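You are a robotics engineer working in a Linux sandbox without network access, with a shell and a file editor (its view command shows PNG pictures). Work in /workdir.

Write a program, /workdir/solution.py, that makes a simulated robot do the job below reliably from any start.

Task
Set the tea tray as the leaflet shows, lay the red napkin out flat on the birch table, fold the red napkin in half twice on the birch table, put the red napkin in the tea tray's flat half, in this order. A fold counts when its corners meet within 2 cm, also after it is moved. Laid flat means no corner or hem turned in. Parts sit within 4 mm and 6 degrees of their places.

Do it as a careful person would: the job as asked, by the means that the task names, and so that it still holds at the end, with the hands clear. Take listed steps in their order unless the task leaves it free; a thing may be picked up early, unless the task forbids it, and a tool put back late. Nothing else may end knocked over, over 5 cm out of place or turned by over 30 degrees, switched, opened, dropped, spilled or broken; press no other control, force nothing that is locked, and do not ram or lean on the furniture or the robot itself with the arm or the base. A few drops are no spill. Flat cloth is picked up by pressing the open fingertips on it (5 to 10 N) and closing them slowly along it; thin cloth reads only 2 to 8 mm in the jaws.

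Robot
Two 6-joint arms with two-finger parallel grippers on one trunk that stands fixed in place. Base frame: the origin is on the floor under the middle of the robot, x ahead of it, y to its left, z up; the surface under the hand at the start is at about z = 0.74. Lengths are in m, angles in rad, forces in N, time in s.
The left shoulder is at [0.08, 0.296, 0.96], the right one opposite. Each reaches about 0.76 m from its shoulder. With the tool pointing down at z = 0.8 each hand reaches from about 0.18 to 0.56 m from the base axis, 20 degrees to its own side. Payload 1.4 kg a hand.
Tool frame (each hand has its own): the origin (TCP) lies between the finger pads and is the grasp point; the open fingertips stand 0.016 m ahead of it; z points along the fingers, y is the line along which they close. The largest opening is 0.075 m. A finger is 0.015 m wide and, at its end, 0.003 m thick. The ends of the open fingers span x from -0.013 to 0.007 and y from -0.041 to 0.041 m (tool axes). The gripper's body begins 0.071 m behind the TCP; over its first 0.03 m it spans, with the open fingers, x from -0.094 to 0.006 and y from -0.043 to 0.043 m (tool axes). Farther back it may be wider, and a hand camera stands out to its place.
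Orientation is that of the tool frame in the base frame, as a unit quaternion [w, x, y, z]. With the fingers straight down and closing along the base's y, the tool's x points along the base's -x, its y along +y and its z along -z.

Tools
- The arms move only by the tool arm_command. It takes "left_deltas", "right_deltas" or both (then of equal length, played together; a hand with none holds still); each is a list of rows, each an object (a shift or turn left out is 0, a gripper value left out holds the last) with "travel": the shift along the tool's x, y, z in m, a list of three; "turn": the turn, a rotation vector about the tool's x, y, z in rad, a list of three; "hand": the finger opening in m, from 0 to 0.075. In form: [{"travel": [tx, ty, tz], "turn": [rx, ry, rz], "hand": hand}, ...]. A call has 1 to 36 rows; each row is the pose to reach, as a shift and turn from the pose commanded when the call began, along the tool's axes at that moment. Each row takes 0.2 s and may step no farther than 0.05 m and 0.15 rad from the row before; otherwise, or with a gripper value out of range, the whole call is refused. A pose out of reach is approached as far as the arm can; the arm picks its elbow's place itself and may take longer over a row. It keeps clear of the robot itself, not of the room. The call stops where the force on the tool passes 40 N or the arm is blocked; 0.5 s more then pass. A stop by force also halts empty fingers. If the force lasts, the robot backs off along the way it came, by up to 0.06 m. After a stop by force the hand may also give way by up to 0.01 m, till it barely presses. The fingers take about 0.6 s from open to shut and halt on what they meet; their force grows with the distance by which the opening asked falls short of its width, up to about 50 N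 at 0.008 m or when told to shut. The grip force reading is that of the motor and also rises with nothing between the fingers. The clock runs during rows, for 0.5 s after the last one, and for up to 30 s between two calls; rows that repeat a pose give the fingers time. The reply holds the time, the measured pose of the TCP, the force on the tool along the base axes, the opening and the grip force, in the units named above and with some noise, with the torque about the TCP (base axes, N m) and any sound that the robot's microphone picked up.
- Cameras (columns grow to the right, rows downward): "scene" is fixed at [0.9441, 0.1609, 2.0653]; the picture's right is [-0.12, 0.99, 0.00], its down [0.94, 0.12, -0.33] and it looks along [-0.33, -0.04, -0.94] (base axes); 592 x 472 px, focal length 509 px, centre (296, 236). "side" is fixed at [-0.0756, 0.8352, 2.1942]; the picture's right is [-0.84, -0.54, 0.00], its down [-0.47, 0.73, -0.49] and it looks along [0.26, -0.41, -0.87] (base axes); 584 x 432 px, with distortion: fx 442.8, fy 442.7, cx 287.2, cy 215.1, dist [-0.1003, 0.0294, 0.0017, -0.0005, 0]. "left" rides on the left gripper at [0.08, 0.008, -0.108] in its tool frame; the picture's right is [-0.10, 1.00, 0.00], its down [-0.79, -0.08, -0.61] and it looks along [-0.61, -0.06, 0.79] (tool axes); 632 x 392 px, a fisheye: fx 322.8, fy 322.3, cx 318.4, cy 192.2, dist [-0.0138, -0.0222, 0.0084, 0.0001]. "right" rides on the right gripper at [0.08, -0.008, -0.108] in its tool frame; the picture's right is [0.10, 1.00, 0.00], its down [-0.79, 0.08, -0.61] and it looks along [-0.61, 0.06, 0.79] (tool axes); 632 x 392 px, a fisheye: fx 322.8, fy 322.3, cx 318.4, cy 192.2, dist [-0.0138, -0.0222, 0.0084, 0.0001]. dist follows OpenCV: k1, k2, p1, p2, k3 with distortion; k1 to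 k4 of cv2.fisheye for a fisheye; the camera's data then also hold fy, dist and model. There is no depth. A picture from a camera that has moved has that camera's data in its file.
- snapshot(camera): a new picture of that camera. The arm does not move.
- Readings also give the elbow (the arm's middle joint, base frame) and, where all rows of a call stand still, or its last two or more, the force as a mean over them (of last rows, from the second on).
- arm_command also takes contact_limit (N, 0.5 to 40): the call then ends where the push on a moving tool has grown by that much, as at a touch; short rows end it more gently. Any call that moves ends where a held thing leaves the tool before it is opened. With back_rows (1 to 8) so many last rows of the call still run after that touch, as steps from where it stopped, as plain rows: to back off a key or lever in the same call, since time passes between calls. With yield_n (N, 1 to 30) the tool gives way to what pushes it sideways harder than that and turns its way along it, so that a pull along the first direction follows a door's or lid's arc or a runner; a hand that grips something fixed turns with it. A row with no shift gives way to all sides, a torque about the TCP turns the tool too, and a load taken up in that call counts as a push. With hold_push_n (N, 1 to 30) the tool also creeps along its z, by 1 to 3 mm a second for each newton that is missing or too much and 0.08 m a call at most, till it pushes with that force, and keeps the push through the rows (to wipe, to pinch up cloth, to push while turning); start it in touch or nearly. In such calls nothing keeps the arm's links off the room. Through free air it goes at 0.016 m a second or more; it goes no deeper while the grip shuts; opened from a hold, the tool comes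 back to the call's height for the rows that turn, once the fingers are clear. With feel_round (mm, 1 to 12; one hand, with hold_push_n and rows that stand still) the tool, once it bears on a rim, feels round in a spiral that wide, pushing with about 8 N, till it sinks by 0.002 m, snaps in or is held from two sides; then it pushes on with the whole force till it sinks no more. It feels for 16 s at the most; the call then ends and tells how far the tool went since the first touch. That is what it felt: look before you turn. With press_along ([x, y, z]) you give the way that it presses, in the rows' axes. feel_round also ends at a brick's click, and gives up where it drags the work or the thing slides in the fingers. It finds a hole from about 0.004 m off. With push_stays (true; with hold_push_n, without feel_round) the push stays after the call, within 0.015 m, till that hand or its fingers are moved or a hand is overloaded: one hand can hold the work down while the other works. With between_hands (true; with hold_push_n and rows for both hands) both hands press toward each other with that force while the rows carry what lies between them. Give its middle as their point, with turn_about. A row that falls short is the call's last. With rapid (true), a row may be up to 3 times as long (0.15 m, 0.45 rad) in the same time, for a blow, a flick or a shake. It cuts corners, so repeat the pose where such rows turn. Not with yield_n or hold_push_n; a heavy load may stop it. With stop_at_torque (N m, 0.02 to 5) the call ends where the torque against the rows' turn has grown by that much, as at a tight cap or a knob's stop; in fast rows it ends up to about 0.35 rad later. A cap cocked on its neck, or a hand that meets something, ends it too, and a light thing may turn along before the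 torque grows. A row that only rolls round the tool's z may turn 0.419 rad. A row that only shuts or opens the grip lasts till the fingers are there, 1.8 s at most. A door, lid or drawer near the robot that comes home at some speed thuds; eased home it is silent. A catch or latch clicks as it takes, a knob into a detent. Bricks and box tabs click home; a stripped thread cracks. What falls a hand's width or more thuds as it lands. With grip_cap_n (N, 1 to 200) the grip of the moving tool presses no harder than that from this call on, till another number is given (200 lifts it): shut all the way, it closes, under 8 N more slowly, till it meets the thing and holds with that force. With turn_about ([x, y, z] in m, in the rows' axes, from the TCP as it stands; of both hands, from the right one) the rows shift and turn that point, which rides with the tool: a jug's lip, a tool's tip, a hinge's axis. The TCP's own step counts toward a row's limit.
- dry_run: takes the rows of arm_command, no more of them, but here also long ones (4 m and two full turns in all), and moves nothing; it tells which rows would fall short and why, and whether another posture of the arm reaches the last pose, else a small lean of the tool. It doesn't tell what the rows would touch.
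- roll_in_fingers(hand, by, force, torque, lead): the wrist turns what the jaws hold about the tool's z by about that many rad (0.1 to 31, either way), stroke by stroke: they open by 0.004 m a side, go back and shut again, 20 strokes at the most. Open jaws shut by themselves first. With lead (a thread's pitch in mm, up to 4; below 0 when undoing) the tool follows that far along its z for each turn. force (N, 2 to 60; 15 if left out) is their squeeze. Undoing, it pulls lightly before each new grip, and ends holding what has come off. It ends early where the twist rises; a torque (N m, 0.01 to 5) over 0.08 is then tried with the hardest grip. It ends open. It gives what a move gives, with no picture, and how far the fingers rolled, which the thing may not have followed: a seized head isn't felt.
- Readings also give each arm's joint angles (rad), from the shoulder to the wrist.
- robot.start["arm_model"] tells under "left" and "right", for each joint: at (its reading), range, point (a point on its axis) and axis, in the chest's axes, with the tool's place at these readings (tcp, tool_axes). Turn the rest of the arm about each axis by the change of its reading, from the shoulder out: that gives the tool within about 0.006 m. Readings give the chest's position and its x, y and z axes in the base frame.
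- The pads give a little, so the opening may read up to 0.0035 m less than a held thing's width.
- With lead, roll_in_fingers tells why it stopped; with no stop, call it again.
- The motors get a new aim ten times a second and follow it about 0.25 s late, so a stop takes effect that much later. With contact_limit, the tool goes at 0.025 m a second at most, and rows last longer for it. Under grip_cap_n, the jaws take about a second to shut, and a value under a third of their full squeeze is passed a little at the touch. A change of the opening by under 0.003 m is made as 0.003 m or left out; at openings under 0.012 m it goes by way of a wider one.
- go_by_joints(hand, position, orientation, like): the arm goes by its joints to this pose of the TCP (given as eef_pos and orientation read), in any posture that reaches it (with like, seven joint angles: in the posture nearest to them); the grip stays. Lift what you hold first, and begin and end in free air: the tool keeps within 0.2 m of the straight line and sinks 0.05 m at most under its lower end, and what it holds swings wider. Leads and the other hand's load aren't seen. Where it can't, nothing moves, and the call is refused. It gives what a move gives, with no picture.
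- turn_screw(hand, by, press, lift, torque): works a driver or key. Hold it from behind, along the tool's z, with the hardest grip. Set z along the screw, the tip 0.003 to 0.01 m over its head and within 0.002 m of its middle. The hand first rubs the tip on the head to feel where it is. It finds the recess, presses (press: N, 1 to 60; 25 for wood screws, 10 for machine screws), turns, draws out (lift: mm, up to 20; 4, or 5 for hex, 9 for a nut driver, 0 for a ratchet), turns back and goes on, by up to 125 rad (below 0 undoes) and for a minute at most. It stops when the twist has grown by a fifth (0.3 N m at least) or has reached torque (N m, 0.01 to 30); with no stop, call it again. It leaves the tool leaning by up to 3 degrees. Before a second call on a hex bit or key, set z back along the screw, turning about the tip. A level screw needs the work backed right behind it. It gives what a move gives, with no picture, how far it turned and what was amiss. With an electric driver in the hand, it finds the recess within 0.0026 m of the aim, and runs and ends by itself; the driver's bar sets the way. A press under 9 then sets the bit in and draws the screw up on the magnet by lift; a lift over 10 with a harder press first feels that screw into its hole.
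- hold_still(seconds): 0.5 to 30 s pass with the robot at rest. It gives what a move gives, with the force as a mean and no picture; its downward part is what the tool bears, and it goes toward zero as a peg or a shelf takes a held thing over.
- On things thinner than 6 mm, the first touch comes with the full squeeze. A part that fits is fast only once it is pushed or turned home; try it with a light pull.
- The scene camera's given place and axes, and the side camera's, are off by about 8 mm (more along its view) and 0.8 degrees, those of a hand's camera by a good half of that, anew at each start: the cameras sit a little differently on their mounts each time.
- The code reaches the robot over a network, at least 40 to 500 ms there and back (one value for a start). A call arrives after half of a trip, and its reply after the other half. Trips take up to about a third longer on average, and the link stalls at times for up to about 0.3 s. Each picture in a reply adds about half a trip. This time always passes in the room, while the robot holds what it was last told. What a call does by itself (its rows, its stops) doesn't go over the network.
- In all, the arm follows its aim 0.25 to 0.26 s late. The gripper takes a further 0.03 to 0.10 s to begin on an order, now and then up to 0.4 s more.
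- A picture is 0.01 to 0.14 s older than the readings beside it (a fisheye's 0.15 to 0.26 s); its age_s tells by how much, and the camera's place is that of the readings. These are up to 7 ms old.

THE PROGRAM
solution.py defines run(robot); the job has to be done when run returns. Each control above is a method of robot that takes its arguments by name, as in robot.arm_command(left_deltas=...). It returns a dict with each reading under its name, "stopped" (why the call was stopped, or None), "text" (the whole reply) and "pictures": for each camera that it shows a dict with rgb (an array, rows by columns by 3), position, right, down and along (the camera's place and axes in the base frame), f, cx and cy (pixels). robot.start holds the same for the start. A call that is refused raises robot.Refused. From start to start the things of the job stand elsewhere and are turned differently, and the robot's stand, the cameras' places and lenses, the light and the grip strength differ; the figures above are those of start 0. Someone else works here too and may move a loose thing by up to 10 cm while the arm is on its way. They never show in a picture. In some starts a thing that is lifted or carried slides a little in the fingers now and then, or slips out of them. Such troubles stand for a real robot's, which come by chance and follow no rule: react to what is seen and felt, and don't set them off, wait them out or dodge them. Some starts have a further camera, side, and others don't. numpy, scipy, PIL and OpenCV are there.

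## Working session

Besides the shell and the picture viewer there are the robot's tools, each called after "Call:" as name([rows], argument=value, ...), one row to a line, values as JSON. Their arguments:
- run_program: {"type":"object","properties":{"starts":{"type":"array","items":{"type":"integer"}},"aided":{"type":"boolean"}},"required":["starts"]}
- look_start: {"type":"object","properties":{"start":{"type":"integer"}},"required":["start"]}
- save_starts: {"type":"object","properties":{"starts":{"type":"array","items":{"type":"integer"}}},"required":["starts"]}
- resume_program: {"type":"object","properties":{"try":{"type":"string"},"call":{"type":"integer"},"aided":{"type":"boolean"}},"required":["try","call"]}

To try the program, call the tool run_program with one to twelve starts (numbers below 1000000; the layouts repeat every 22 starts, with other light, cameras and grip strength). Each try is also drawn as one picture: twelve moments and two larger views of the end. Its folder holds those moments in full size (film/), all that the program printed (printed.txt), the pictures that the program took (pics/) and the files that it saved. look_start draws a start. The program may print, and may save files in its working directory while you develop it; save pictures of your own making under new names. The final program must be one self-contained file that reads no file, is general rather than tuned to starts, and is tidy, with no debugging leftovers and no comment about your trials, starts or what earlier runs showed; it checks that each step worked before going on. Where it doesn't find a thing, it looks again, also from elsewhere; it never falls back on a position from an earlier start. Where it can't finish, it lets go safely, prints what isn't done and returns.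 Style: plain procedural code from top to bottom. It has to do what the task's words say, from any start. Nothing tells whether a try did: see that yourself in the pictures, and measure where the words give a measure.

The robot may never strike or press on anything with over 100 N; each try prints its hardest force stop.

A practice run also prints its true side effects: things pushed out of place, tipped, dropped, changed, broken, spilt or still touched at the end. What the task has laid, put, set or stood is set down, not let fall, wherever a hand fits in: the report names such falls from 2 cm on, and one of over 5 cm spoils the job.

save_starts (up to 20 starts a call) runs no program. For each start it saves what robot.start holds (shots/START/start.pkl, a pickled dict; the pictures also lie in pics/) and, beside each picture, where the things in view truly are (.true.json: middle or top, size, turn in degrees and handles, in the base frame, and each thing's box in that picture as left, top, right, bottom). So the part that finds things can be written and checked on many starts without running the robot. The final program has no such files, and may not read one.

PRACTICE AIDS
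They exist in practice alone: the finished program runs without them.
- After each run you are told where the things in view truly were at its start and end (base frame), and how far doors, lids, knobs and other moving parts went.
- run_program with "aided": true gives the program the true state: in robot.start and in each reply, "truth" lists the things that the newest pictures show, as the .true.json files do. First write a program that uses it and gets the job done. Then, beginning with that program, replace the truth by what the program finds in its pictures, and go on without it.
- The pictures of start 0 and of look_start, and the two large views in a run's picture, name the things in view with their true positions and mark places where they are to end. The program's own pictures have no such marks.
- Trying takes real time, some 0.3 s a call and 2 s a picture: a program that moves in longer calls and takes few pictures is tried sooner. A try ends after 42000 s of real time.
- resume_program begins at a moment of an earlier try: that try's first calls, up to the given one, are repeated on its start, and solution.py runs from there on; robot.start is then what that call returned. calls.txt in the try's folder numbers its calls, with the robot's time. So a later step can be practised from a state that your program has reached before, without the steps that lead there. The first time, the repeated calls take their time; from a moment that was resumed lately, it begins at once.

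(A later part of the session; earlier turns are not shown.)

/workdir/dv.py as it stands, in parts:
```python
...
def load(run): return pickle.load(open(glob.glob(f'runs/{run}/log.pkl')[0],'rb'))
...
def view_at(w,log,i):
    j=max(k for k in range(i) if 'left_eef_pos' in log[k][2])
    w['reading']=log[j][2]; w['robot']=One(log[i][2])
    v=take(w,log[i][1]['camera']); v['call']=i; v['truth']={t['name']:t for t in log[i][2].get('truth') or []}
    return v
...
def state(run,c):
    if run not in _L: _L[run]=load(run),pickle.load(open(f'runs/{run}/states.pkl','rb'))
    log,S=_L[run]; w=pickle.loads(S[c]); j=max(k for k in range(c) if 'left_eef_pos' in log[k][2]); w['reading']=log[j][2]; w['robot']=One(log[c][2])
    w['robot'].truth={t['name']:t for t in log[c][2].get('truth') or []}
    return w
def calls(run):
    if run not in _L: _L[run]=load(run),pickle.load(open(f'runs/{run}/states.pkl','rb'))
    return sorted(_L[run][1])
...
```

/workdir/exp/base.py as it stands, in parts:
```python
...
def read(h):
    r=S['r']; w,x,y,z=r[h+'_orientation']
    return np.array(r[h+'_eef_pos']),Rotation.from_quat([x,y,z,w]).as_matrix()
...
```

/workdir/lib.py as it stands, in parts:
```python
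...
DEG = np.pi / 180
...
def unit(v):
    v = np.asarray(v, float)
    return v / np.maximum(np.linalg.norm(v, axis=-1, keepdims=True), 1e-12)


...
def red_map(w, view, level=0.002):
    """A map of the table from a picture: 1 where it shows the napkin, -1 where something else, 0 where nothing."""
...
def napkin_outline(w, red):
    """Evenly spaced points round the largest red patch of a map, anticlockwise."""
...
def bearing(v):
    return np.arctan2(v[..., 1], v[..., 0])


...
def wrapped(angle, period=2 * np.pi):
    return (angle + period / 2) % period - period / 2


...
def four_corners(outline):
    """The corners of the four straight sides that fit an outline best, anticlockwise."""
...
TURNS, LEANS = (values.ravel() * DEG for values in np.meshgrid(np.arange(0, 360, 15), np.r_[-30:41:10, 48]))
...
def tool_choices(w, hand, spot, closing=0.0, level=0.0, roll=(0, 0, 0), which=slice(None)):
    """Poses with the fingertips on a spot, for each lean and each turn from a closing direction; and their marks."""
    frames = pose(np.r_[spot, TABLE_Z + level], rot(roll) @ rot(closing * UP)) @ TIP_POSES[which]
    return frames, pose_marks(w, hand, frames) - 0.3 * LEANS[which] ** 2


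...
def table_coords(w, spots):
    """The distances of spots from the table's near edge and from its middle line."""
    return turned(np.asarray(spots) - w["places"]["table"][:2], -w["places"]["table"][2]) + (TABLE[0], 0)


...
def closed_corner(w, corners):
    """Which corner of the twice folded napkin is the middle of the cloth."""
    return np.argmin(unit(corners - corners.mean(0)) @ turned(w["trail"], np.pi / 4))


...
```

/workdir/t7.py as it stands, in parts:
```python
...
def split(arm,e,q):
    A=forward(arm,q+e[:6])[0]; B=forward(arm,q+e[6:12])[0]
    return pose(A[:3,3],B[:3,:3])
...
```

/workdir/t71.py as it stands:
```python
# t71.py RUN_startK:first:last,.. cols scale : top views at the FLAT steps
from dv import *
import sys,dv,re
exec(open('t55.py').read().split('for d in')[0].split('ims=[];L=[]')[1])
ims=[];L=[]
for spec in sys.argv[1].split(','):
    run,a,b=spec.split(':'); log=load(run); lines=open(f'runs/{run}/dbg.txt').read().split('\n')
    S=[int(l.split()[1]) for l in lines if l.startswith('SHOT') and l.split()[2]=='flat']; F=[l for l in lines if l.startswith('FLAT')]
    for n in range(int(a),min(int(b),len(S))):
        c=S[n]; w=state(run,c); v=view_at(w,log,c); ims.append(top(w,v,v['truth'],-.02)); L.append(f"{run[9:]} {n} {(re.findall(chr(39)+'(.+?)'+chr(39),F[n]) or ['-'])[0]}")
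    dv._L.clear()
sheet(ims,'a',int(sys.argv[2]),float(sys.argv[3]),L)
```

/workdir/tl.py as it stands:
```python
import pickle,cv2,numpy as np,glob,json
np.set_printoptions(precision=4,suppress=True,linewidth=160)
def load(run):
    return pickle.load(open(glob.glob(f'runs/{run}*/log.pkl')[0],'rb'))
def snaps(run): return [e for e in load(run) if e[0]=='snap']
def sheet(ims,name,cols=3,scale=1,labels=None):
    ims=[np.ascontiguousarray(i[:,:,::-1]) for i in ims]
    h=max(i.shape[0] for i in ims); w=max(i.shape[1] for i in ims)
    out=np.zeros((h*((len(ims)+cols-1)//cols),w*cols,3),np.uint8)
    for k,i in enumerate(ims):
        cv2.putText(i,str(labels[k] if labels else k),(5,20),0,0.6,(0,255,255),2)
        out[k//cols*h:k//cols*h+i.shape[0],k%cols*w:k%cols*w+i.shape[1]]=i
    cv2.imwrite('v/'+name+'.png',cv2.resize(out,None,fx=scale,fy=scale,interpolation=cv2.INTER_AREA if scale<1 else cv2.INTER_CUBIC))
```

View /workdir/v/a.png

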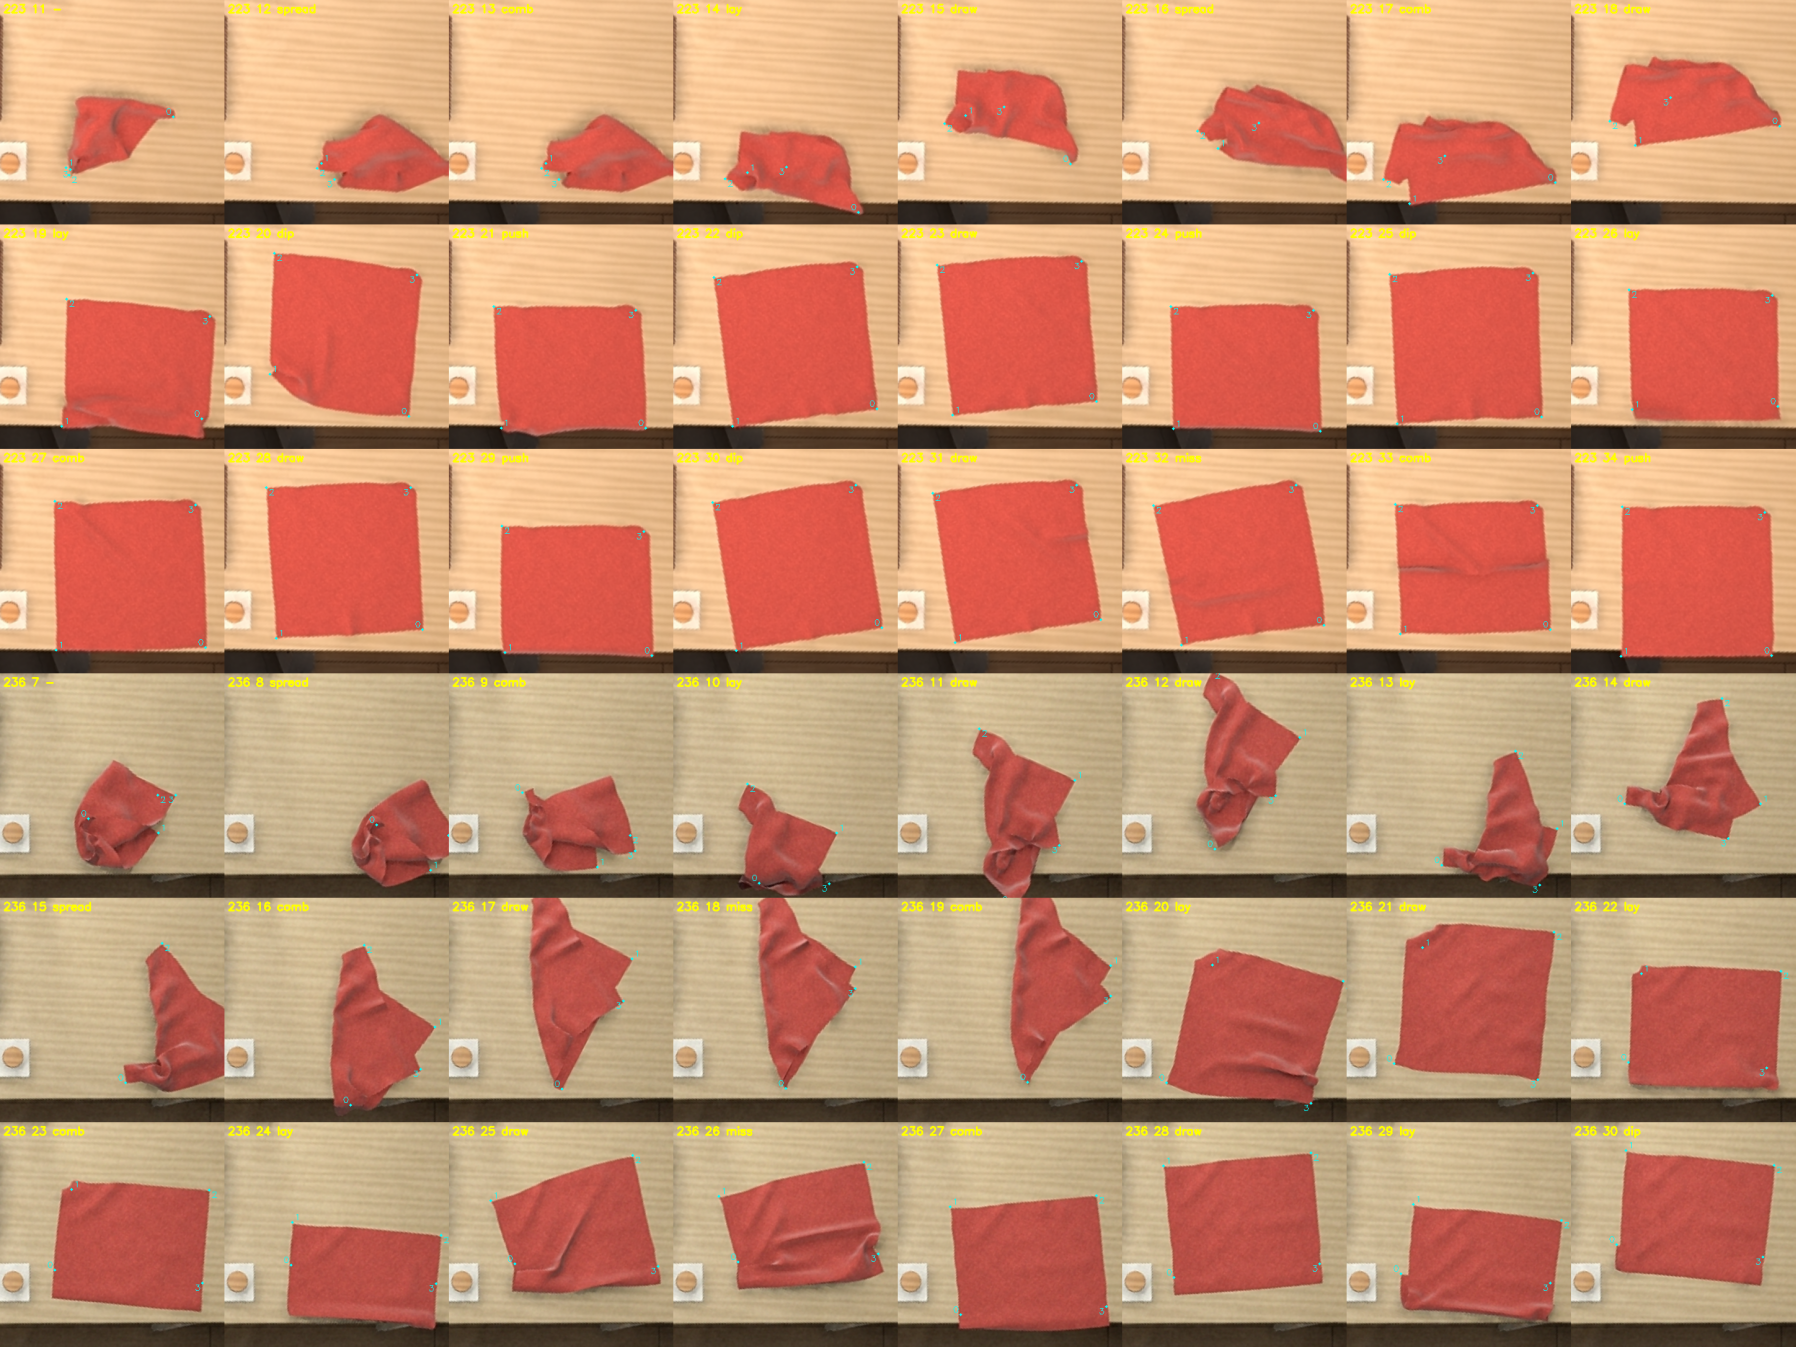

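```bash
cd /workdir
cat src/e_cloth.py; cat src_dev.py; cat t33.py
```

```text
# ---------------------------------------------------------------- seeing the napkin

CELL = 0.002                               # of the map on which the napkin is drawn, and between points of its outline
SIDE = 0.31                                # of the napkin


def map_axes(w):
    table = w["places"]["table"]
    return table[0] + np.arange(-0.48, 0.3, CELL), table[1] + np.arange(-0.68, 0.4, CELL)


def red_map(w, view, level=0.002):
    """A map of the table from a picture: 1 where it shows the napkin, -1 where something else, 0 where nothing."""
    tint = top_view(view, tints(w, view), *map_axes(w), level)
    shows = top_view(view, view["free"], *map_axes(w), level) > 0.99
    (xs, ys), (x, y, z) = map_axes(w), view["pose"][:3, 3]
    shows &= np.hypot(xs[:, None] - x, ys - y) < 2.5 * (z - TABLE_Z)
    shows &= (np.abs(xs - w["places"]["table"][0]) < TABLE[0] + 0.02)[:, None] & (ys > w["places"]["table"][1] - TABLE[1] - 0.02)
    return shows * np.where((tint[..., 0] > 0.27) & (tint[..., 1] > -0.08), 1, -1).astype(np.float32)


def smoothed(ring_of_points, reach):
    weights = np.hanning(2 * reach + 3)[1:-1]
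    return sum(np.roll(ring_of_points, by - reach, 0) * weight for by, weight in enumerate(weights / weights.sum()))


def napkin_outline(w, red):
    """Evenly spaced points round the largest red patch of a map, anticlockwise."""
    patches = cv2.morphologyEx(np.uint8(red > 0), cv2.MORPH_OPEN, np.ones((2, 2), np.uint8), anchor=(0, 0))
    patches = np.roll(patches, (1, 1), (0, 1))
    cells = max(cv2.findContours(patches, cv2.RETR_EXTERNAL, cv2.CHAIN_APPROX_NONE)[0], key=cv2.contourArea)[:, 0]
    xs, ys = map_axes(w)
    points = smoothed(np.c_[xs[cells[:, 1]], ys[cells[:, 0]]], 2)
    along = np.r_[0, np.cumsum(np.linalg.norm(np.diff(points, axis=0), axis=1))]
    return np.transpose([np.interp(np.arange(0, along[-1], CELL), along, values) for values in points.T])


def cross(a, b):
    return a[..., 0] * b[..., 1] - a[..., 1] * b[..., 0]


def bearing(v):
    return np.arctan2(v[..., 1], v[..., 0])


def toward(angle):
    return np.stack([np.cos(angle), np.sin(angle)], -1)


def wrapped(angle, period=2 * np.pi):
    return (angle + period / 2) % period - period / 2


def area_of(outline):
    return cross(outline, np.roll(outline, -1, 0)).sum() / 2


def corner_marks(outline):
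    """How much each point of an outline looks like a corner of the napkin (0 to 1), and the way inward from it."""
    marks = 1
    for reach, angle, leeway in ((7, 100, 30), (14, 95, 28), (24, 92, 30)):
        ahead, behind = (unit(np.roll(outline, by, 0) - outline) for by in (-reach, reach))
        inside = (bearing(behind) - bearing(ahead)) % (2 * np.pi)
        marks = marks / (1 + ((inside / DEG - angle) / leeway) ** 2)
    return marks, bearing(ahead) + inside / 2


def likely_corners(outline):
    """The indices of an outline's most corner-like points."""
    marks = corner_marks(outline)[0]
    return np.flatnonzero((marks >= np.max([np.roll(marks, by) for by in range(-12, 13)], 0)) & (marks > 0.02))


def likely_hems(outline):
    """Pairs of likely corners with a whole hem between them, anticlockwise, as (mark, first, second); the best first."""
    marks, hems = corner_marks(outline)[0], []
    for first in likely_corners(outline):
        for second in likely_corners(outline):
            hem = np.roll(outline, -first, 0)[:(second - first) % len(outline) + 1]
            length, span = len(hem) * CELL, np.linalg.norm(hem[-1] - hem[0])
            if 0.55 * SIDE < length < 1.15 * SIDE:
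                notches = np.maximum(-wrapped(np.diff(bearing(np.diff(hem[::8], axis=0)))), 0).sum()
                doubt = ((length - 0.97 * SIDE) / 0.08) ** 2 + ((length - span) / 0.1) ** 2 + (notches / 0.7) ** 2
                doubt += 4 * (length < SIDE - 0.025 and area_of(outline) > 0.8 * SIDE ** 2)
                hems.append((np.sqrt(marks[first] * marks[second]) / (1 + doubt), first, second))
    return sorted(hems, reverse=True)


def turned(points, angle):
    return np.asarray(points) @ rot(angle * UP)[:2, :2].T


def sides_of(corners):
    return np.roll(corners, -1, 0) - corners


def beyond(corners, points):
    """How far points lie outside a polygon whose corners run anticlockwise (below 0: inside)."""
    return cross(points[:, None] - corners, unit(sides_of(corners))).max(1)


def four_corners(outline):
    """The corners of the four straight sides that fit an outline best, anticlockwise."""
    corners = cv2.boxPoints(cv2.minAreaRect(np.float32(outline))).astype(float)
    corners = corners[::int(np.sign(area_of(corners)))]

    def misfit(x):
        return np.r_[beyond(x.reshape(4, 2), outline), 0.1 * (x - corners.ravel())]

    return least_squares(misfit, corners.ravel(), loss="cauchy", f_scale=0.002).x.reshape(4, 2)


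def tips_of(outline):
    """The indices of a four-cornered outline's corners, anticlockwise."""
    corners = four_corners(outline)
    ways = unit(sides_of(corners))
    return (outline @ (np.roll(ways, 1, 0) - ways).T).argmax(0)


def side_middles(outline):
    """The middles of a four-cornered outline's sides, anticlockwise."""
    tips = tips_of(outline)
    return outline[(tips + (np.roll(tips, -1) - tips) % len(outline) // 2) % len(outline)]


def hems_of(outline):
    """A napkin's outline as edges to look for in pictures."""
    along = np.c_[unit(np.roll(outline, -2, 0) - np.roll(outline, 2, 0)), 0 * outline[:, 0]]
    return outline_of(np.c_[outline, 0 * outline[:, 0] + TABLE_Z + 0.002], along, np.cross(along, UP), (0, 0.7, 0.3))[::3]


def shows_napkin(red):
    """Whether a map holds a red patch that is large enough to be the napkin."""
    areas = cv2.connectedComponentsWithStats(np.uint8(red > 0))[2][1:, cv2.CC_STAT_AREA]
    return areas.max(initial=0) * CELL ** 2 > 0.08 * SIDE ** 2


def see_napkin(w):
    """The map of the napkin and its outline, seen with the hands out of the way, or else by their cameras."""
    park(w)
    red = red_map(w, take(w, w["fixed"][0]))
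    if not shows_napkin(red):
        for hand, targets in calibration_poses(w).items():
            for target in targets:
                travel(w, hand, target)
                red = np.sign(2 * red_map(w, look(w, hand)) + red)
            park(w, [hand])
    if not shows_napkin(red):
        raise RuntimeError("the napkin is nowhere to be seen on the table")
    return red, napkin_outline(w, red)

# ---- dev wrapper
import pickle, sys, os, traceback, time
np.set_printoptions(precision=4,suppress=True,linewidth=170)
class Logged:
    def __init__(s,robot): s.r=robot; s.start=robot.start; s.Refused=robot.Refused; s.log=[('start',{},dict(robot.start))]; s.truth={}; s.states={}; s.note(robot.start); s.t=0
    def note(s,r):
        for t in r.get('truth') or []: s.truth[t['name']]=t
        s.t=r.get('t',getattr(s,'t',0))
    def __getattr__(s,name):
        def call(**kw):
            r=getattr(s.r,name)(**kw); s.log.append((name,kw,r)); s.note(r)
            x=[l[:230] for l in r['text'].split('\n') if not l.startswith(('left_','right_','chest','t:','left joints allow','right joints allow','taken','stops so far','head pan'))]
            if x: print('  !!',len(s.log)-1,r.get('t'),x[0][:32]+' (contact)' if 'changed by as much as was asked' in x[0] else x)
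            return r
        return call
def checkpoint(w,tag):
    pickle.dump({k:v for k,v in w.items() if k!='robot'},open(f'w_{tag}.pkl','wb')); print('CHECKPOINT',tag,'call',len(w['robot'].log)-1,'t',w['robot'].t)
def remember(w):
    if hasattr(w['robot'],'states'): w['robot'].states[len(w['robot'].log)]=pickle.dumps({k:v for k,v in w.items() if k not in('robot','reading')})
def restore(robot,path):
    w=pickle.load(open(path,'rb')); w['robot']=robot; return w
def truth(w,name):
    t=getattr(w['robot'],'truth',{}).get(name)
    return t and ((t['centre'],t['tilt']) if name in PARTS else t)
def tcorners(w):
    T=w['robot'].truth; tb=T['birch table']['top']
    return apply(on_table(w['places']['table'])@inverse(on_table(np.r_[tb[:2],0])),T['red napkin']['own_corners'])
def shot(w,tag,cams=('scene',)):
    remember(w)
    for c in cams: take(w,c)
    t=w['robot'].truth.get('red napkin')
    if not t: print('SHOT',len(w['robot'].log)-len(cams),tag,'t',round(w['robot'].t)); return
    c=np.array(t['own_corners']); I=lambda x: np.round(np.array(x)*1000).astype(int).tolist()
    print('SHOT',len(w['robot'].log)-len(cams),tag,'t',round(w['robot'].t),'open',t['lies_open'],'top',I(t['top_z']-.74),'sides',I(np.linalg.norm(c-np.roll(c,-1,0),axis=1)),'diag',I(np.linalg.norm(c[:2]-c[2:],axis=1)),'z',I(c[:,2]-.74),'w',I([opening(w,'left')*10,opening(w,'right')*10]))
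def describe(routes):
    return {h[0]:[tuple(int(x) for x in np.round([(bearing(r[i][:2,1])-np.pi/2)/DEG,np.arccos(-r[i][2,2])/DEG])) for i in (0,-1)] for h,r in routes.items()}
def resumed(robot,path):
    w=restore(robot,path); w['reading']=robot.hold_still(seconds=.5); settle(w); w['chance']=np.random.default_rng(0); return w
def run_number(): return int(os.getcwd().split('/')[-1].split('_')[0])
def start_number(): return int(os.getcwd().split('start')[-1].split('_')[0])
def gaps(w):
    if 'red napkin' not in w['robot'].truth: return ''
    c=tcorners(w); return ' '.join(f'{i}{j}:{int(np.linalg.norm(c[i]-c[j])*1000)}' for i in range(4) for j in range(i))
def tell(w,tag,o):
    c=four_corners(o); shot(w,tag,w['fixed'][:1]); print(tag.upper(),gaps(w),np.round(np.linalg.norm(sides_of(c),axis=1)*1000),round(np.abs(beyond(c,o)).max()*1000),round(area_of(o)/SIDE**2,3)); checkpoint(w,tag+'_%d'%(len(w['robot'].log)-1))
_run=run
def run(robot):
    out=sys.stdout; sys.stdout=open('dbg.txt','w',buffering=1); robot=Logged(robot)
    try: _run(robot)
    except Exception: traceback.print_exc(file=sys.stdout); print('CRASH',traceback.format_exc()[-300:],file=out)
    finally:
        for e in robot.log:
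            for p in (e[2].get('pictures') or {}).values():
                if isinstance(p.get('rgb'),np.ndarray): p['jpg']=None
        pickle.dump(robot.log,open('log.pkl','wb')); pickle.dump(robot.states,open('states.pkl','wb')); sys.stdout=out
from t32 import *
import time,lib
def uv(w,p): return tuple(int(x) for x in np.round(table_coords(w,p[:2])*100))
def mids(mid,ang,hv): return mid+turned(np.array([(1,0),(0,1),(-1,0),(0,-1)])*hv,ang)
def D(R): return R and str(describe(R)).replace(' ','').replace("'",'')
def chain(w,u,v,ang):
    m,R=plan_first_fold(w,mids(table_spot(w,u,v),ang*DEG,(SIDE/2,SIDE/2))); out=f'  {u} {v} {ang}: f1 {m:.2f} {D(R)}'
    if not R: return out
    e=np.array([tip_of(R[h][-1])[:2] for h in HANDS]); c=bearing(e[0]-e[1])-np.pi/2; C=e.mean(0)-BITE*toward(c)
    m,R=plan_fold(w,[{'left':C+.011*toward(c),'right':C+(SIDE/2-RIDGE_INSET)*toward(c)}],second_fold_places(w))
    out+=f' a{round(c/DEG)} C{uv(w,C)} f2 {m:.2f} {D(R)}'
    if not R: return out
    e=np.array([tip_of(R[h][-1])[:2] for h in HANDS]); c=bearing(e[0]-e[1])-np.pi/2; K=e[0]+BITE*toward(c)+.011*toward(c+np.pi/2); inw=c-135*DEG
    m,R=plan_carry(w,{'left':K+.025*toward(inw)},{'left':inw+np.pi/2},tray_places(w,inw,.025,.07),(30,30,3),TRAY_FLOOR+.005)
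    return out+f' K{uv(w,K)} tray {m:.2f} {D(R)}'
if __name__=='__main__':
  for s in map(int,sys.argv[1].split(',')):
    w,T=ready(s); print(s,w['places']['table'][:2])
    for a in eval(sys.argv[2]): t=time.time(); print(chain(w,*a),round(time.time()-t),flush=True)
```

```bash
cd /workdir && cat > t72.py <<'EOF'
from dv import *
import sys
for s in sys.argv[1].split(','):
    f=glob.glob(f'runs/{s}/w_fold2_*.pkl')[0]; c=int(f.split('_')[-1][:-4]); 
    cs=calls(s); w=state(s,max(k for k in cs if k<=c)); log=load(s)
    i=max(k for k in range(c) if log[k][0]=='snapshot' and log[k][1]['camera']=='scene')
    red=red_map(w,view_at(w,log,i)); o=napkin_outline(w,red); C=four_corners(o); k=closed_corner(w,C); inward=unit(C[k-2]-C[k])
    print(s,'C',C[k],table_coords(w,C[k]),'inward',bearing(inward)/DEG)
    spot=C[k]+.025*inward
    fr,m=tool_choices(w,'left',spot,bearing(inward)+np.pi/2)
    for t in (-30,-15,0,15,30,150,165,180,195,210):
        sel=np.abs(wrapped(TURNS-t*DEG))<.01; print('  turn',t,np.round(m[sel],1))
EOF
python3 t72.py 111_start221,111_start228,111_start226
```

```text
111_start221 C [ 0.5166 -0.003 ] [ 0.1858 -0.1297] inward -135.12644007156635
  turn -30 [-9.  -6.6 -4.4 -2.6 -0.9  0.8  0.9  0.9  0.6]
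  turn -15 [-6.6 -4.8 -3.2 -2.  -0.9  0.3  0.9  0.9  0.6]
  turn 0 [-3.9 -2.8 -1.9 -1.2 -0.8 -0.4 -0.3 -0.3 -0.6]
  turn 15 [-1.1 -0.7 -0.5 -0.5 -0.7 -1.1 -1.8 -2.7 -3.7]
  turn 30 [ 0.9  1.   0.9  0.2 -0.6 -1.8 -3.2 -4.9 -6.5]
  turn 150 [-0.2 -0.2 -0.5 -0.8 -1.2 -2.5 -4.7 -7.1 -9.2]
  turn 165 [ 0.9  1.   1.   0.4 -0.6 -1.9 -3.5 -5.3 -6.9]
  turn 180 [-0.6 -0.3 -0.2 -0.4 -0.7 -1.2 -2.  -3.1 -4.2]
  turn 195 [-3.4 -2.4 -1.6 -1.1 -0.8 -0.5 -0.5 -0.7 -1.1]
  turn 210 [-6.2 -4.5 -3.  -1.8 -0.8  0.2  0.9  0.9  0.4]
111_start228 C [ 0.4673 -0.063 ] [ 0.1854 -0.1283] inward -143.06836503010354
  turn -30 [-9.3 -7.  -4.8 -2.9 -1.3  0.5  0.9  0.9  0.6]
  turn -15 [-6.9 -5.2 -3.5 -2.3 -1.2 -0.   0.9  0.9  0.6]
  turn 0 [-4.2 -3.1 -2.2 -1.6 -1.1 -0.7 -0.6 -0.7 -0.9]
  turn 15 [-1.3 -0.9 -0.8 -0.8 -1.  -1.4 -2.1 -3.1 -4. ]
  turn 30 [ 0.6  1.   0.6 -0.1 -0.9 -2.1 -3.6 -5.3 -6.8]
  turn 150 [-0.4 -0.5 -0.7 -1.  -1.4 -2.8 -5.1 -7.5 -9.5]
  turn 165 [ 0.9  1.   0.8  0.  -0.9 -2.2 -3.8 -5.6 -7.3]
  turn 180 [-0.9 -0.6 -0.6 -0.7 -1.  -1.5 -2.4 -3.4 -4.5]
  turn 195 [-3.8 -2.8 -2.  -1.4 -1.1 -0.8 -0.8 -1.  -1.4]
  turn 210 [-6.5 -4.9 -3.3 -2.2 -1.2 -0.1  0.7  0.7 -1.2]
111_start226 C [0.5055 0.0178] [ 0.1784 -0.1472] inward -131.99770145926095
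  turn -30 [-7.4 -5.1 -3.  -1.3  0.3  1.   0.9  0.9  0.6]
  turn -15 [-5.  -3.3 -1.8 -0.7  0.3  1.   0.9  0.9  0.6]
  turn 0 [-2.4 -1.4 -0.5  0.   0.4  0.7  0.7  0.5  0.1]
  turn 15 [ 0.4  0.7  0.8  0.8  0.5  0.  -0.8 -1.8 -2.8]
  turn 30 [ 0.9  1.   1.   1.   0.6 -0.7 -2.2 -3.9 -5.5]
  turn 150 [-0.1 -0.2 -0.5 -0.8 -1.2 -1.9 -3.3 -5.6 -7.6]
  turn 165 [ 0.9  1.   1.   1.   0.6 -0.6 -2.1 -3.8 -5.3]
  turn 180 [ 0.2  0.6  0.7  0.7  0.5  0.1 -0.7 -1.6 -2.7]
  turn 195 [-2.6 -1.5 -0.6 -0.   0.4  0.7  0.8  0.7 -0.6]
  turn 210 [-5.2 -3.5 -1.9 -0.7  0.3  1.   0.9  0.7 -0.5]
```

```bash
cd /workdir && for s in 222 223 234 226; do echo == $s; awk '/^FOLD1/{exit} {print}' runs/111_start$s/dbg.txt | grep -B7 "^FLAT \['miss" | grep -v "CHECKPOINT\|SHOT\|  look\|  press\|above" | sed "s/array//g; s/  */ /g; s/[(')]//g" | cut -c1-150; done; python3 t71.py 111_start222:0:10,111_start223:0:11,111_start234:0:12,111_start224:0:17 10 0.5
```

```text
== 222
 pinch {l: 0.0022, [ 2.5, 1.1, -1.2], r: 0.0, [ 6.4, 1. , -1.7]}
FLAT [miss] 0.741 [318. 282. 283. 226.] [ 6. 9. 13. 53.] 42 lacks [ 2. 7. 136. 38.]
--
 pinch {l: 0.0019, [ 1.7, 1.4, -1.2], r: 0.0, [ 6.7, 0.5, -1.9]}
FLAT [miss] 0.811 [319. 287. 292. 246.] [ 3. 11. 10. 42.] 34 lacks [ 7. 0. 32. 97.]
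== 223
 !! 86 160.6 [stopped in row 1 right hand: the held thing left the tool; the commanded pose is now the measured one]
 pinch {l: 0.002, [ 1.5, 0.8, -0.9], r: 0.0, [ 5. , 0.4, -2. ]}
FLAT [miss] 0.773 [317. 280. 297. 244.] [ 4. 6. 11. 71.] 54 lacks [ 2. 4. 123. 38.]
--
 !! 139 259.6 [stopped in row 1 right hand: the held thing left the tool; the commanded pose is now the measured one]
 pinch {l: 0.002, [ 0.3, 2.2, -0.8], r: 0.0, [ 4.7, -1.2, -1.8]}
FLAT [miss] 0.785 [318. 281. 293. 252.] [ 5. 8. 9. 68.] 51 lacks [ 6. 3. 36. 118.]
--
 !! 191 360.8 [stopped in row 1 left hand: the held thing left the tool; the commanded pose is now the measured one]
 pinch {l: 0.0013, [-0.6, 3.2, -0.1], r: 0.0, [ 5.5, 0.8, -1. ]}
FLAT [miss] 0.77 [299. 286. 294. 239.] [16. 9. 13. 49.] 37 lacks [86. 40. 67. 7.]
== 234
 pinch {l: 0.002, [ 2.6, -0.1, -1.1], r: 0.0017, [ 5.6, 1.6, -1.4]}
FLAT [miss] 0.687 [267. 155. 340. 375.] [11. 40. 5. 71.] 33 lacks [ 11. 5. 69. 143.]
--
 pinch {l: 0.002, [ 1.1, 2.2, -0.8], r: 0.0, [ 5.6, 1. , -1.4]}
FLAT [miss] 0.703 [260. 296. 258. 303.] [ 6. 5. 91. 10.] 69 lacks [ 7. 14. 52. 135.]
--
 pinch {l: 0.002, [ 1.5, 0.8, -1.1], r: 0.0, [ 5.9, 0.8, -1.6]}
FLAT [miss] 0.715 [262. 302. 251. 305.] [ 5. 8. 90. 8.] 68 lacks [ 9. 8. 51. 134.]
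== 226
 pinch {l: 0.0021, [ 1.4, 1.1, -0.9], r: 0.0, [ 5.5, 0.6, -2.1]}
FLAT [miss] 0.861 [265. 279. 295. 324.] [ 7. 27. 2. 11.] 21 lacks [ 2. 7. 81. 17.]
```

View /workdir/v/a.png

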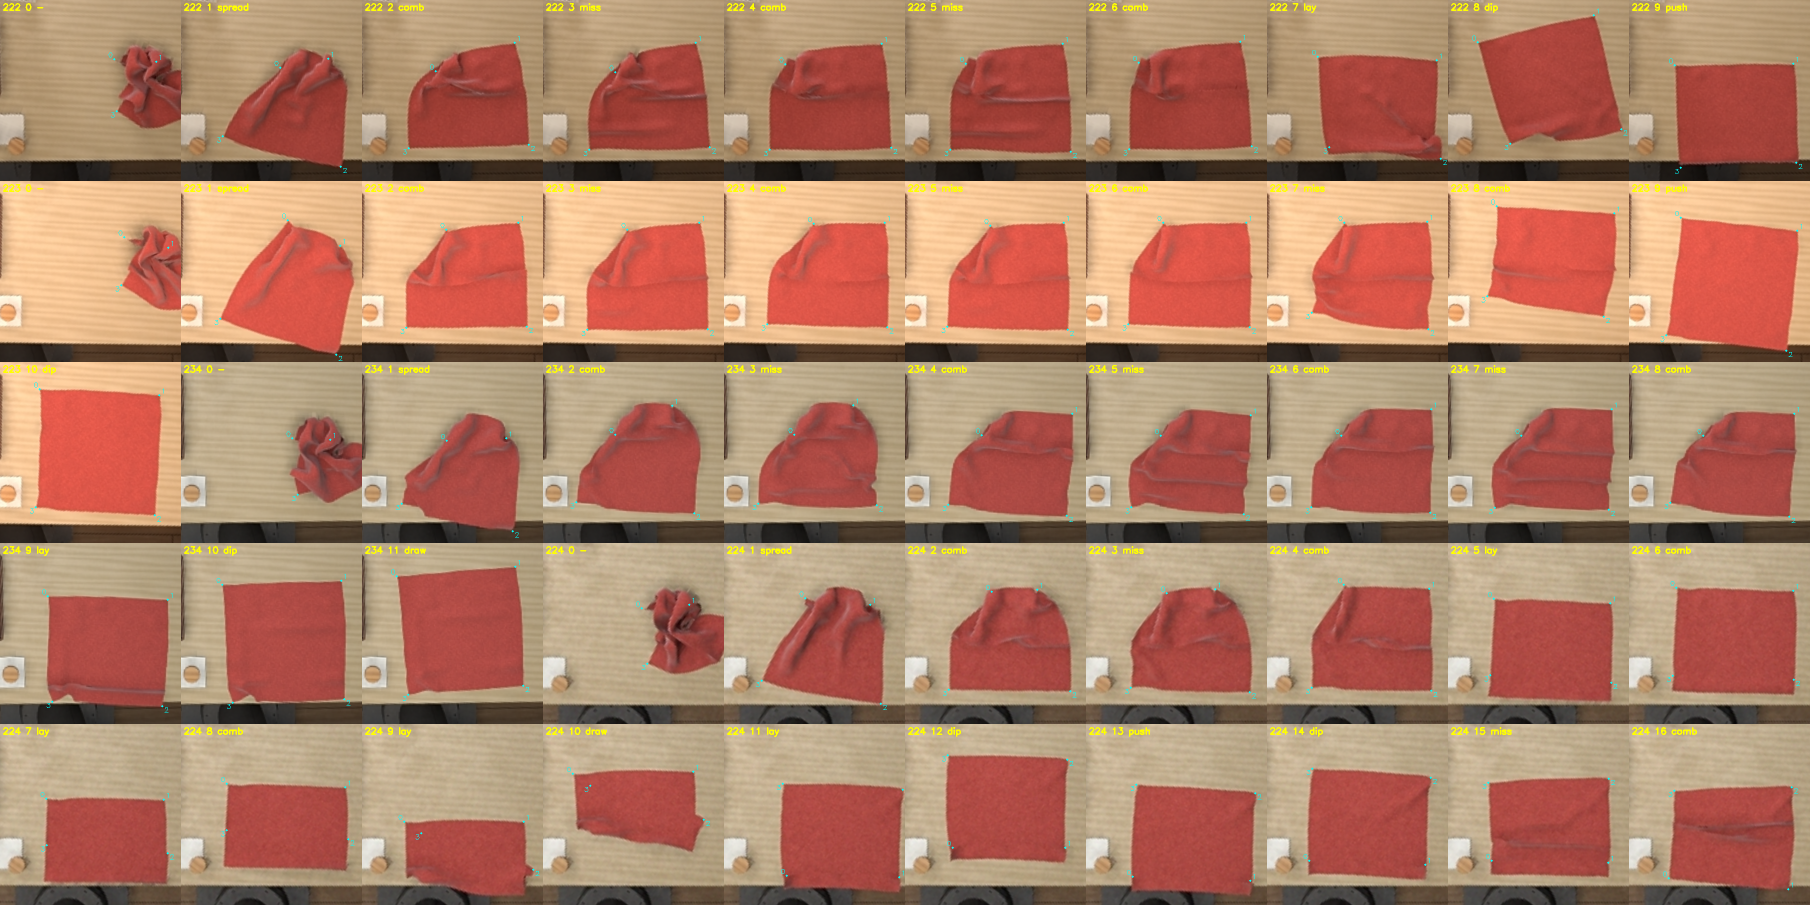

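```bash
cd /workdir && cat > t73.py <<'EOF'
import glob,re,sys
for d in sorted(glob.glob(f'runs/{sys.argv[1]}*')):
    L=open(d+'/dbg.txt').read().split('\n'); n=0
    for i,l in enumerate(L):
        if l.startswith('FOLD1'): break
        if l.startswith('  pinch') and "'r'" in l:
            pr=[x for x in L[i-6:i] if x.startswith('  press')][-1]; hem=[x for x in L[i-18:i] if x.startswith(('  hem','  fold'))]
            f=lambda s: re.sub(r"array|[(')\[\]{}:,]",'',s).split()
            a=f(pr); b=f(l); hem=max(hem,key=lambda h:'None' not in h) if hem else ''
            print(d[-3:],'R press',a[a.index('r')+1:a.index('r')+6],'pinch',b[b.index('r')+1:b.index('r')+5],'| L',a[a.index('l')+3:a.index('l')+6],b[b.index('l')+1],re.sub(r"[' ]",'',hem)[:6],re.sub(r"[' ]",'',hem[hem.find("'r'"):])[:12])
EOF
python3 t73.py 111 | sed "s/'//g"
```

```text
220 R press [-1.7, 0.2, 1., 13.1, -0.3] pinch [0.0018, 2.3, 0.7, -1.] | L [2.1, 8.1, 0.1] 0.0021 hem0.7 r:[(-77,0),(
220 R press [-1.8, -0.4, -1.5, 12.6, 0.4] pinch [0.002, 1.5, -2., -1.3] | L [-1.5, 14.4, -1.1] 0.002 fold1. r:[(-267,10)
221 R press [-1.5, -0.1, 1.4, 13.9, -1.0] pinch [0.0017, 2.7, 0.7, -1.2] | L [-1., 10.7, 0.5] 0.0019 hem0.1 r:[(-95,0),(
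221 R press [-1.3, 0.2, 0.3, 5.8, -0.0] pinch [0.0084, -0.6, 1.2, -1.] | L [-1.8, 8.3, -0.5] 0.0021 hem0.2 r:[(-32,0),(
221 R press [-0.9, -0.8, -1.7, 10.9, 0.8] pinch [0.0019, 2.9, -2.1, -1.] | L [-1.5, 11.2, -0.5] 0.0021 fold1. r:[(-266,10)
222 R press [-0.5, -0.2, 1.1, 12.2, -0.8] pinch [0.0, 6.4, 1., -1.7] | L [1.1, 11.4, -0.3] 0.0022 hem0.6 r:[(-88,0),(
222 R press [-2.5, -0.5, 1.5, 15.5, -1.8] pinch [0.0, 6.7, 0.5, -1.9] | L [0.9, 11.5, -0.1] 0.0019 hem0.7 r:[(-88,0),(
222 R press [0.3, 0.2, 0.4, 21.6, -0.6] pinch [0.0019, 4., 5.1, -1.6] | L [0.8, 11.7, -0.3] 0.0019 hem0.6 r:[(-88,0),(
222 R press [-0.3, -0.4, -1.5, 13.4, 0.4] pinch [0.0019, 3.4, -4.1, -1.2] | L [-1.8, 13.2, -0.8] 0.0019 fold0. r:[(-263,10)
223 R press [-2.3, 0.7, 1.8, 11.9, -1.1] pinch [0.0, 5., 0.4, -2.] | L [0.2, 11.0, -0.2] 0.002 hem0.6 r:[(-88,0),(
223 R press [-1.9, 0.4, 2.3, 13.0, -1.3] pinch [0.0, 4.7, -1.2, -1.8] | L [0.5, 10.8, -0.4] 0.002 hem0.4 r:[(-90,0),(
223 R press [-1.8, 0.4, 2.1, 15.9, -1.0] pinch [0.0, 5.5, 0.8, -1.] | L [0.4, 10.9, -0.5] 0.0013 hem0.6 r:[(-92,0),(
223 R press [-1., -0.7, -0.4, 11.4, -0.1] pinch [0.002, 1.9, -1.6, -1.1] | L [-2.1, 13.4, -0.5] 0.002 fold0. r:[(87,10),(
224 R press [-2.2, 0.2, 1.9, 12.0, -1.0] pinch [0.0, 4.6, -1.2, -1.6] | L [-1.3, 11.3, -0.4] 0.002 hem0.4 r:[(-90,0),(
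224 R press [-1.9, 0.1, 1.5, 11.5, -0.8] pinch [0.002, 3.6, 0.4, -1.7] | L [-1.2, 10.2, -0.9] 0.002 hem0.5 r:[(-90,0),(
224 R press [-1.7, -0.2, 1.6, 11.8, -0.8] pinch [0.0022, 2.9, 1.2, -0.8] | L [-1.1, 11.9, -1.0] 0.0037 hem0.6 r:[(-92,0),(
224 R press [-1.8, 0.5, 1.5, 13.4, -1.3] pinch [0.0024, 5., 1.3, -0.5] | L [-1.2, 12.3, -1.3] 0.002 hem0.5 r:[(-93,0),(
224 R press [0.5, -0.3, -2.5, 5.2, -0.0] pinch [0.0015, 0.4, -0.3, -1.] | L [0.8, 11.6, 0.6] 0.0018 hem0.6 r:[(-88,10),
224 R press [-2.2, 0.3, 1.8, 16.6, -1.2] pinch [0.0, 2.3, 1.6, -0.4] | L [-1., 12.0, -1.0] 0.002 hem0.4 r:[(-92,0),(
224 R press [-0.7, 0.1, -2.7, 12.7, 0.7] pinch [0.002, 3.9, -2.4, -1.3] | L [-2.4, 13.0, -0.1] 0.0022 fold1. r:[(-267,0),
226 R press [-1.9, 0.2, 3.6, 12.1, -1.1] pinch [0.0, 5.5, 0.6, -2.1] | L [-1.9, 9.2, -0.5] 0.0021 hem0.6 r:[(-93,0),(
226 R press [-1.3, -0.2, -2.2, 12.5, 0.8] pinch [0.0021, 2.8, -0.8, -0.9] | L [-3.7, 13.5, -0.5] 0.0024 fold1. r:[(-268,0),
228 R press [-2.2, 0.8, 1.3, 12.9, -1.2] pinch [0.0, 3.7, -0.7, -1.3] | L [-2.6, 10.7, -0.2] 0.0022 hem0.4 r:[(-90,0),(
228 R press [-1.5, 0.5, 0.6, 11.1, -0.5] pinch [0.0072, 2.4, 1.1, -1.2] | L [-2.3, 9.2, -0.2] 0.0079 hem0.7 r:[(-84,0),(
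228 R press [-0.5, -0.5, -1.6, 13.7, 0.4] pinch [0.0022, 2.4, -3.2, -0.7] | L [-2.6, 11.3, 0.3] 0.0022 fold1. r:[(-268,10)
230 R press [-0.5, -0.3, 2.3, 10.3, 0.3] pinch [0.002, -0.4, -0.9, -1.1] | L [2.3, 9.9, -0.6] 0.002 hem0.7 r:[(85,0),(9
230 R press [-2.3, -1.2, -1.4, 12.4, 1.4] pinch [0.002, 4.5, -0.8, -1.8] | L [-1.3, 9.7, -0.4] 0.0022 fold1. r:[(-261,0),
232 R press [-3.2, 0.2, 0.8, 10.5, -1.4] pinch [0.0, 5.7, -1.2, -2.] | L [0.6, 10.6, -0.1] 0.002 hem0.6 r:[(-94,0),(
232 R press [-2.2, 0.1, 0.2, 11.4, -1.3] pinch [0.0019, 1.5, 0.8, -1.3] | L [0.8, 9.7, -0.6] 0.0021 hem0.5 r:[(-85,0),(
232 R press [-1.8, -0.3, -0.6, 10.2, 1.1] pinch [0.0019, 3., -1.3, -1.9] | L [-3.4, 13.4, -0.7] 0.002 fold0. r:[(-269,10)
234 R press [-0.6, 0.3, 3.6, 12.0, -0.3] pinch [0.0017, 5.6, 1.6, -1.4] | L [-0.9, 10.2, -0.5] 0.002 hem0.5 r:[(-92,0),(
234 R press [-0.8, -0.1, 3.2, 11.3, -0.6] pinch [0.0, 5.6, 1., -1.4] | L [-2.6, 11.6, -0.3] 0.002 hem0.4 r:[(-92,0),(
234 R press [-1.9, -0.1, 3.3, 15.6, -1.2] pinch [0.0, 5.9, 0.8, -1.6] | L [-2., 7.9, -0.3] 0.002 hem0.5 r:[(-91,0),(
234 R press [-1.4, -0.7, 2.7, 16.8, -1.1] pinch [0.0023, 7.2, 1.4, -1.3] | L [-2.2, 12.0, -0.2] 0.002 hem0.5 r:[(-93,0),(
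234 R press [-0.6, -0.6, -1.7, 11.6, 0.4] pinch [0.002, -1.1, -4., -1.1] | L [-3.3, 11.6, -0.7] 0.002 fold1. r:[(-265,10)
236 R press [-3., -0.9, 1.8, 15.0, -1.2] pinch [0.0, 5.6, 1.2, -1.4] | L [-0.1, 12.3, -0.3] 0.002 hem0.6 r:[(-84,0),(
236 R press [-1.8, -1.1, -1.2, 14.1, 1.2] pinch [0.0022, 4.8, -0.8, -1.8] | L [-2.2, 12.3, -0.9] 0.002 fold1. r:[(-265,10)
238 R press [0., 0.9, 5.2, 1.7, 0.2] pinch [0.002, 0.2, -1.9, -1.7] | L [1.2, 11.4, -0.7] 0.002 hem0.3 r:[(-77,10),
238 R press [-1., -0.8, 0.9, 11.1, 0.8] pinch [0.002, 2.4, -0.9, -1.6] | L [-1.3, 13.0, -0.4] 0.0021 fold0. r:[(-265,10)
```

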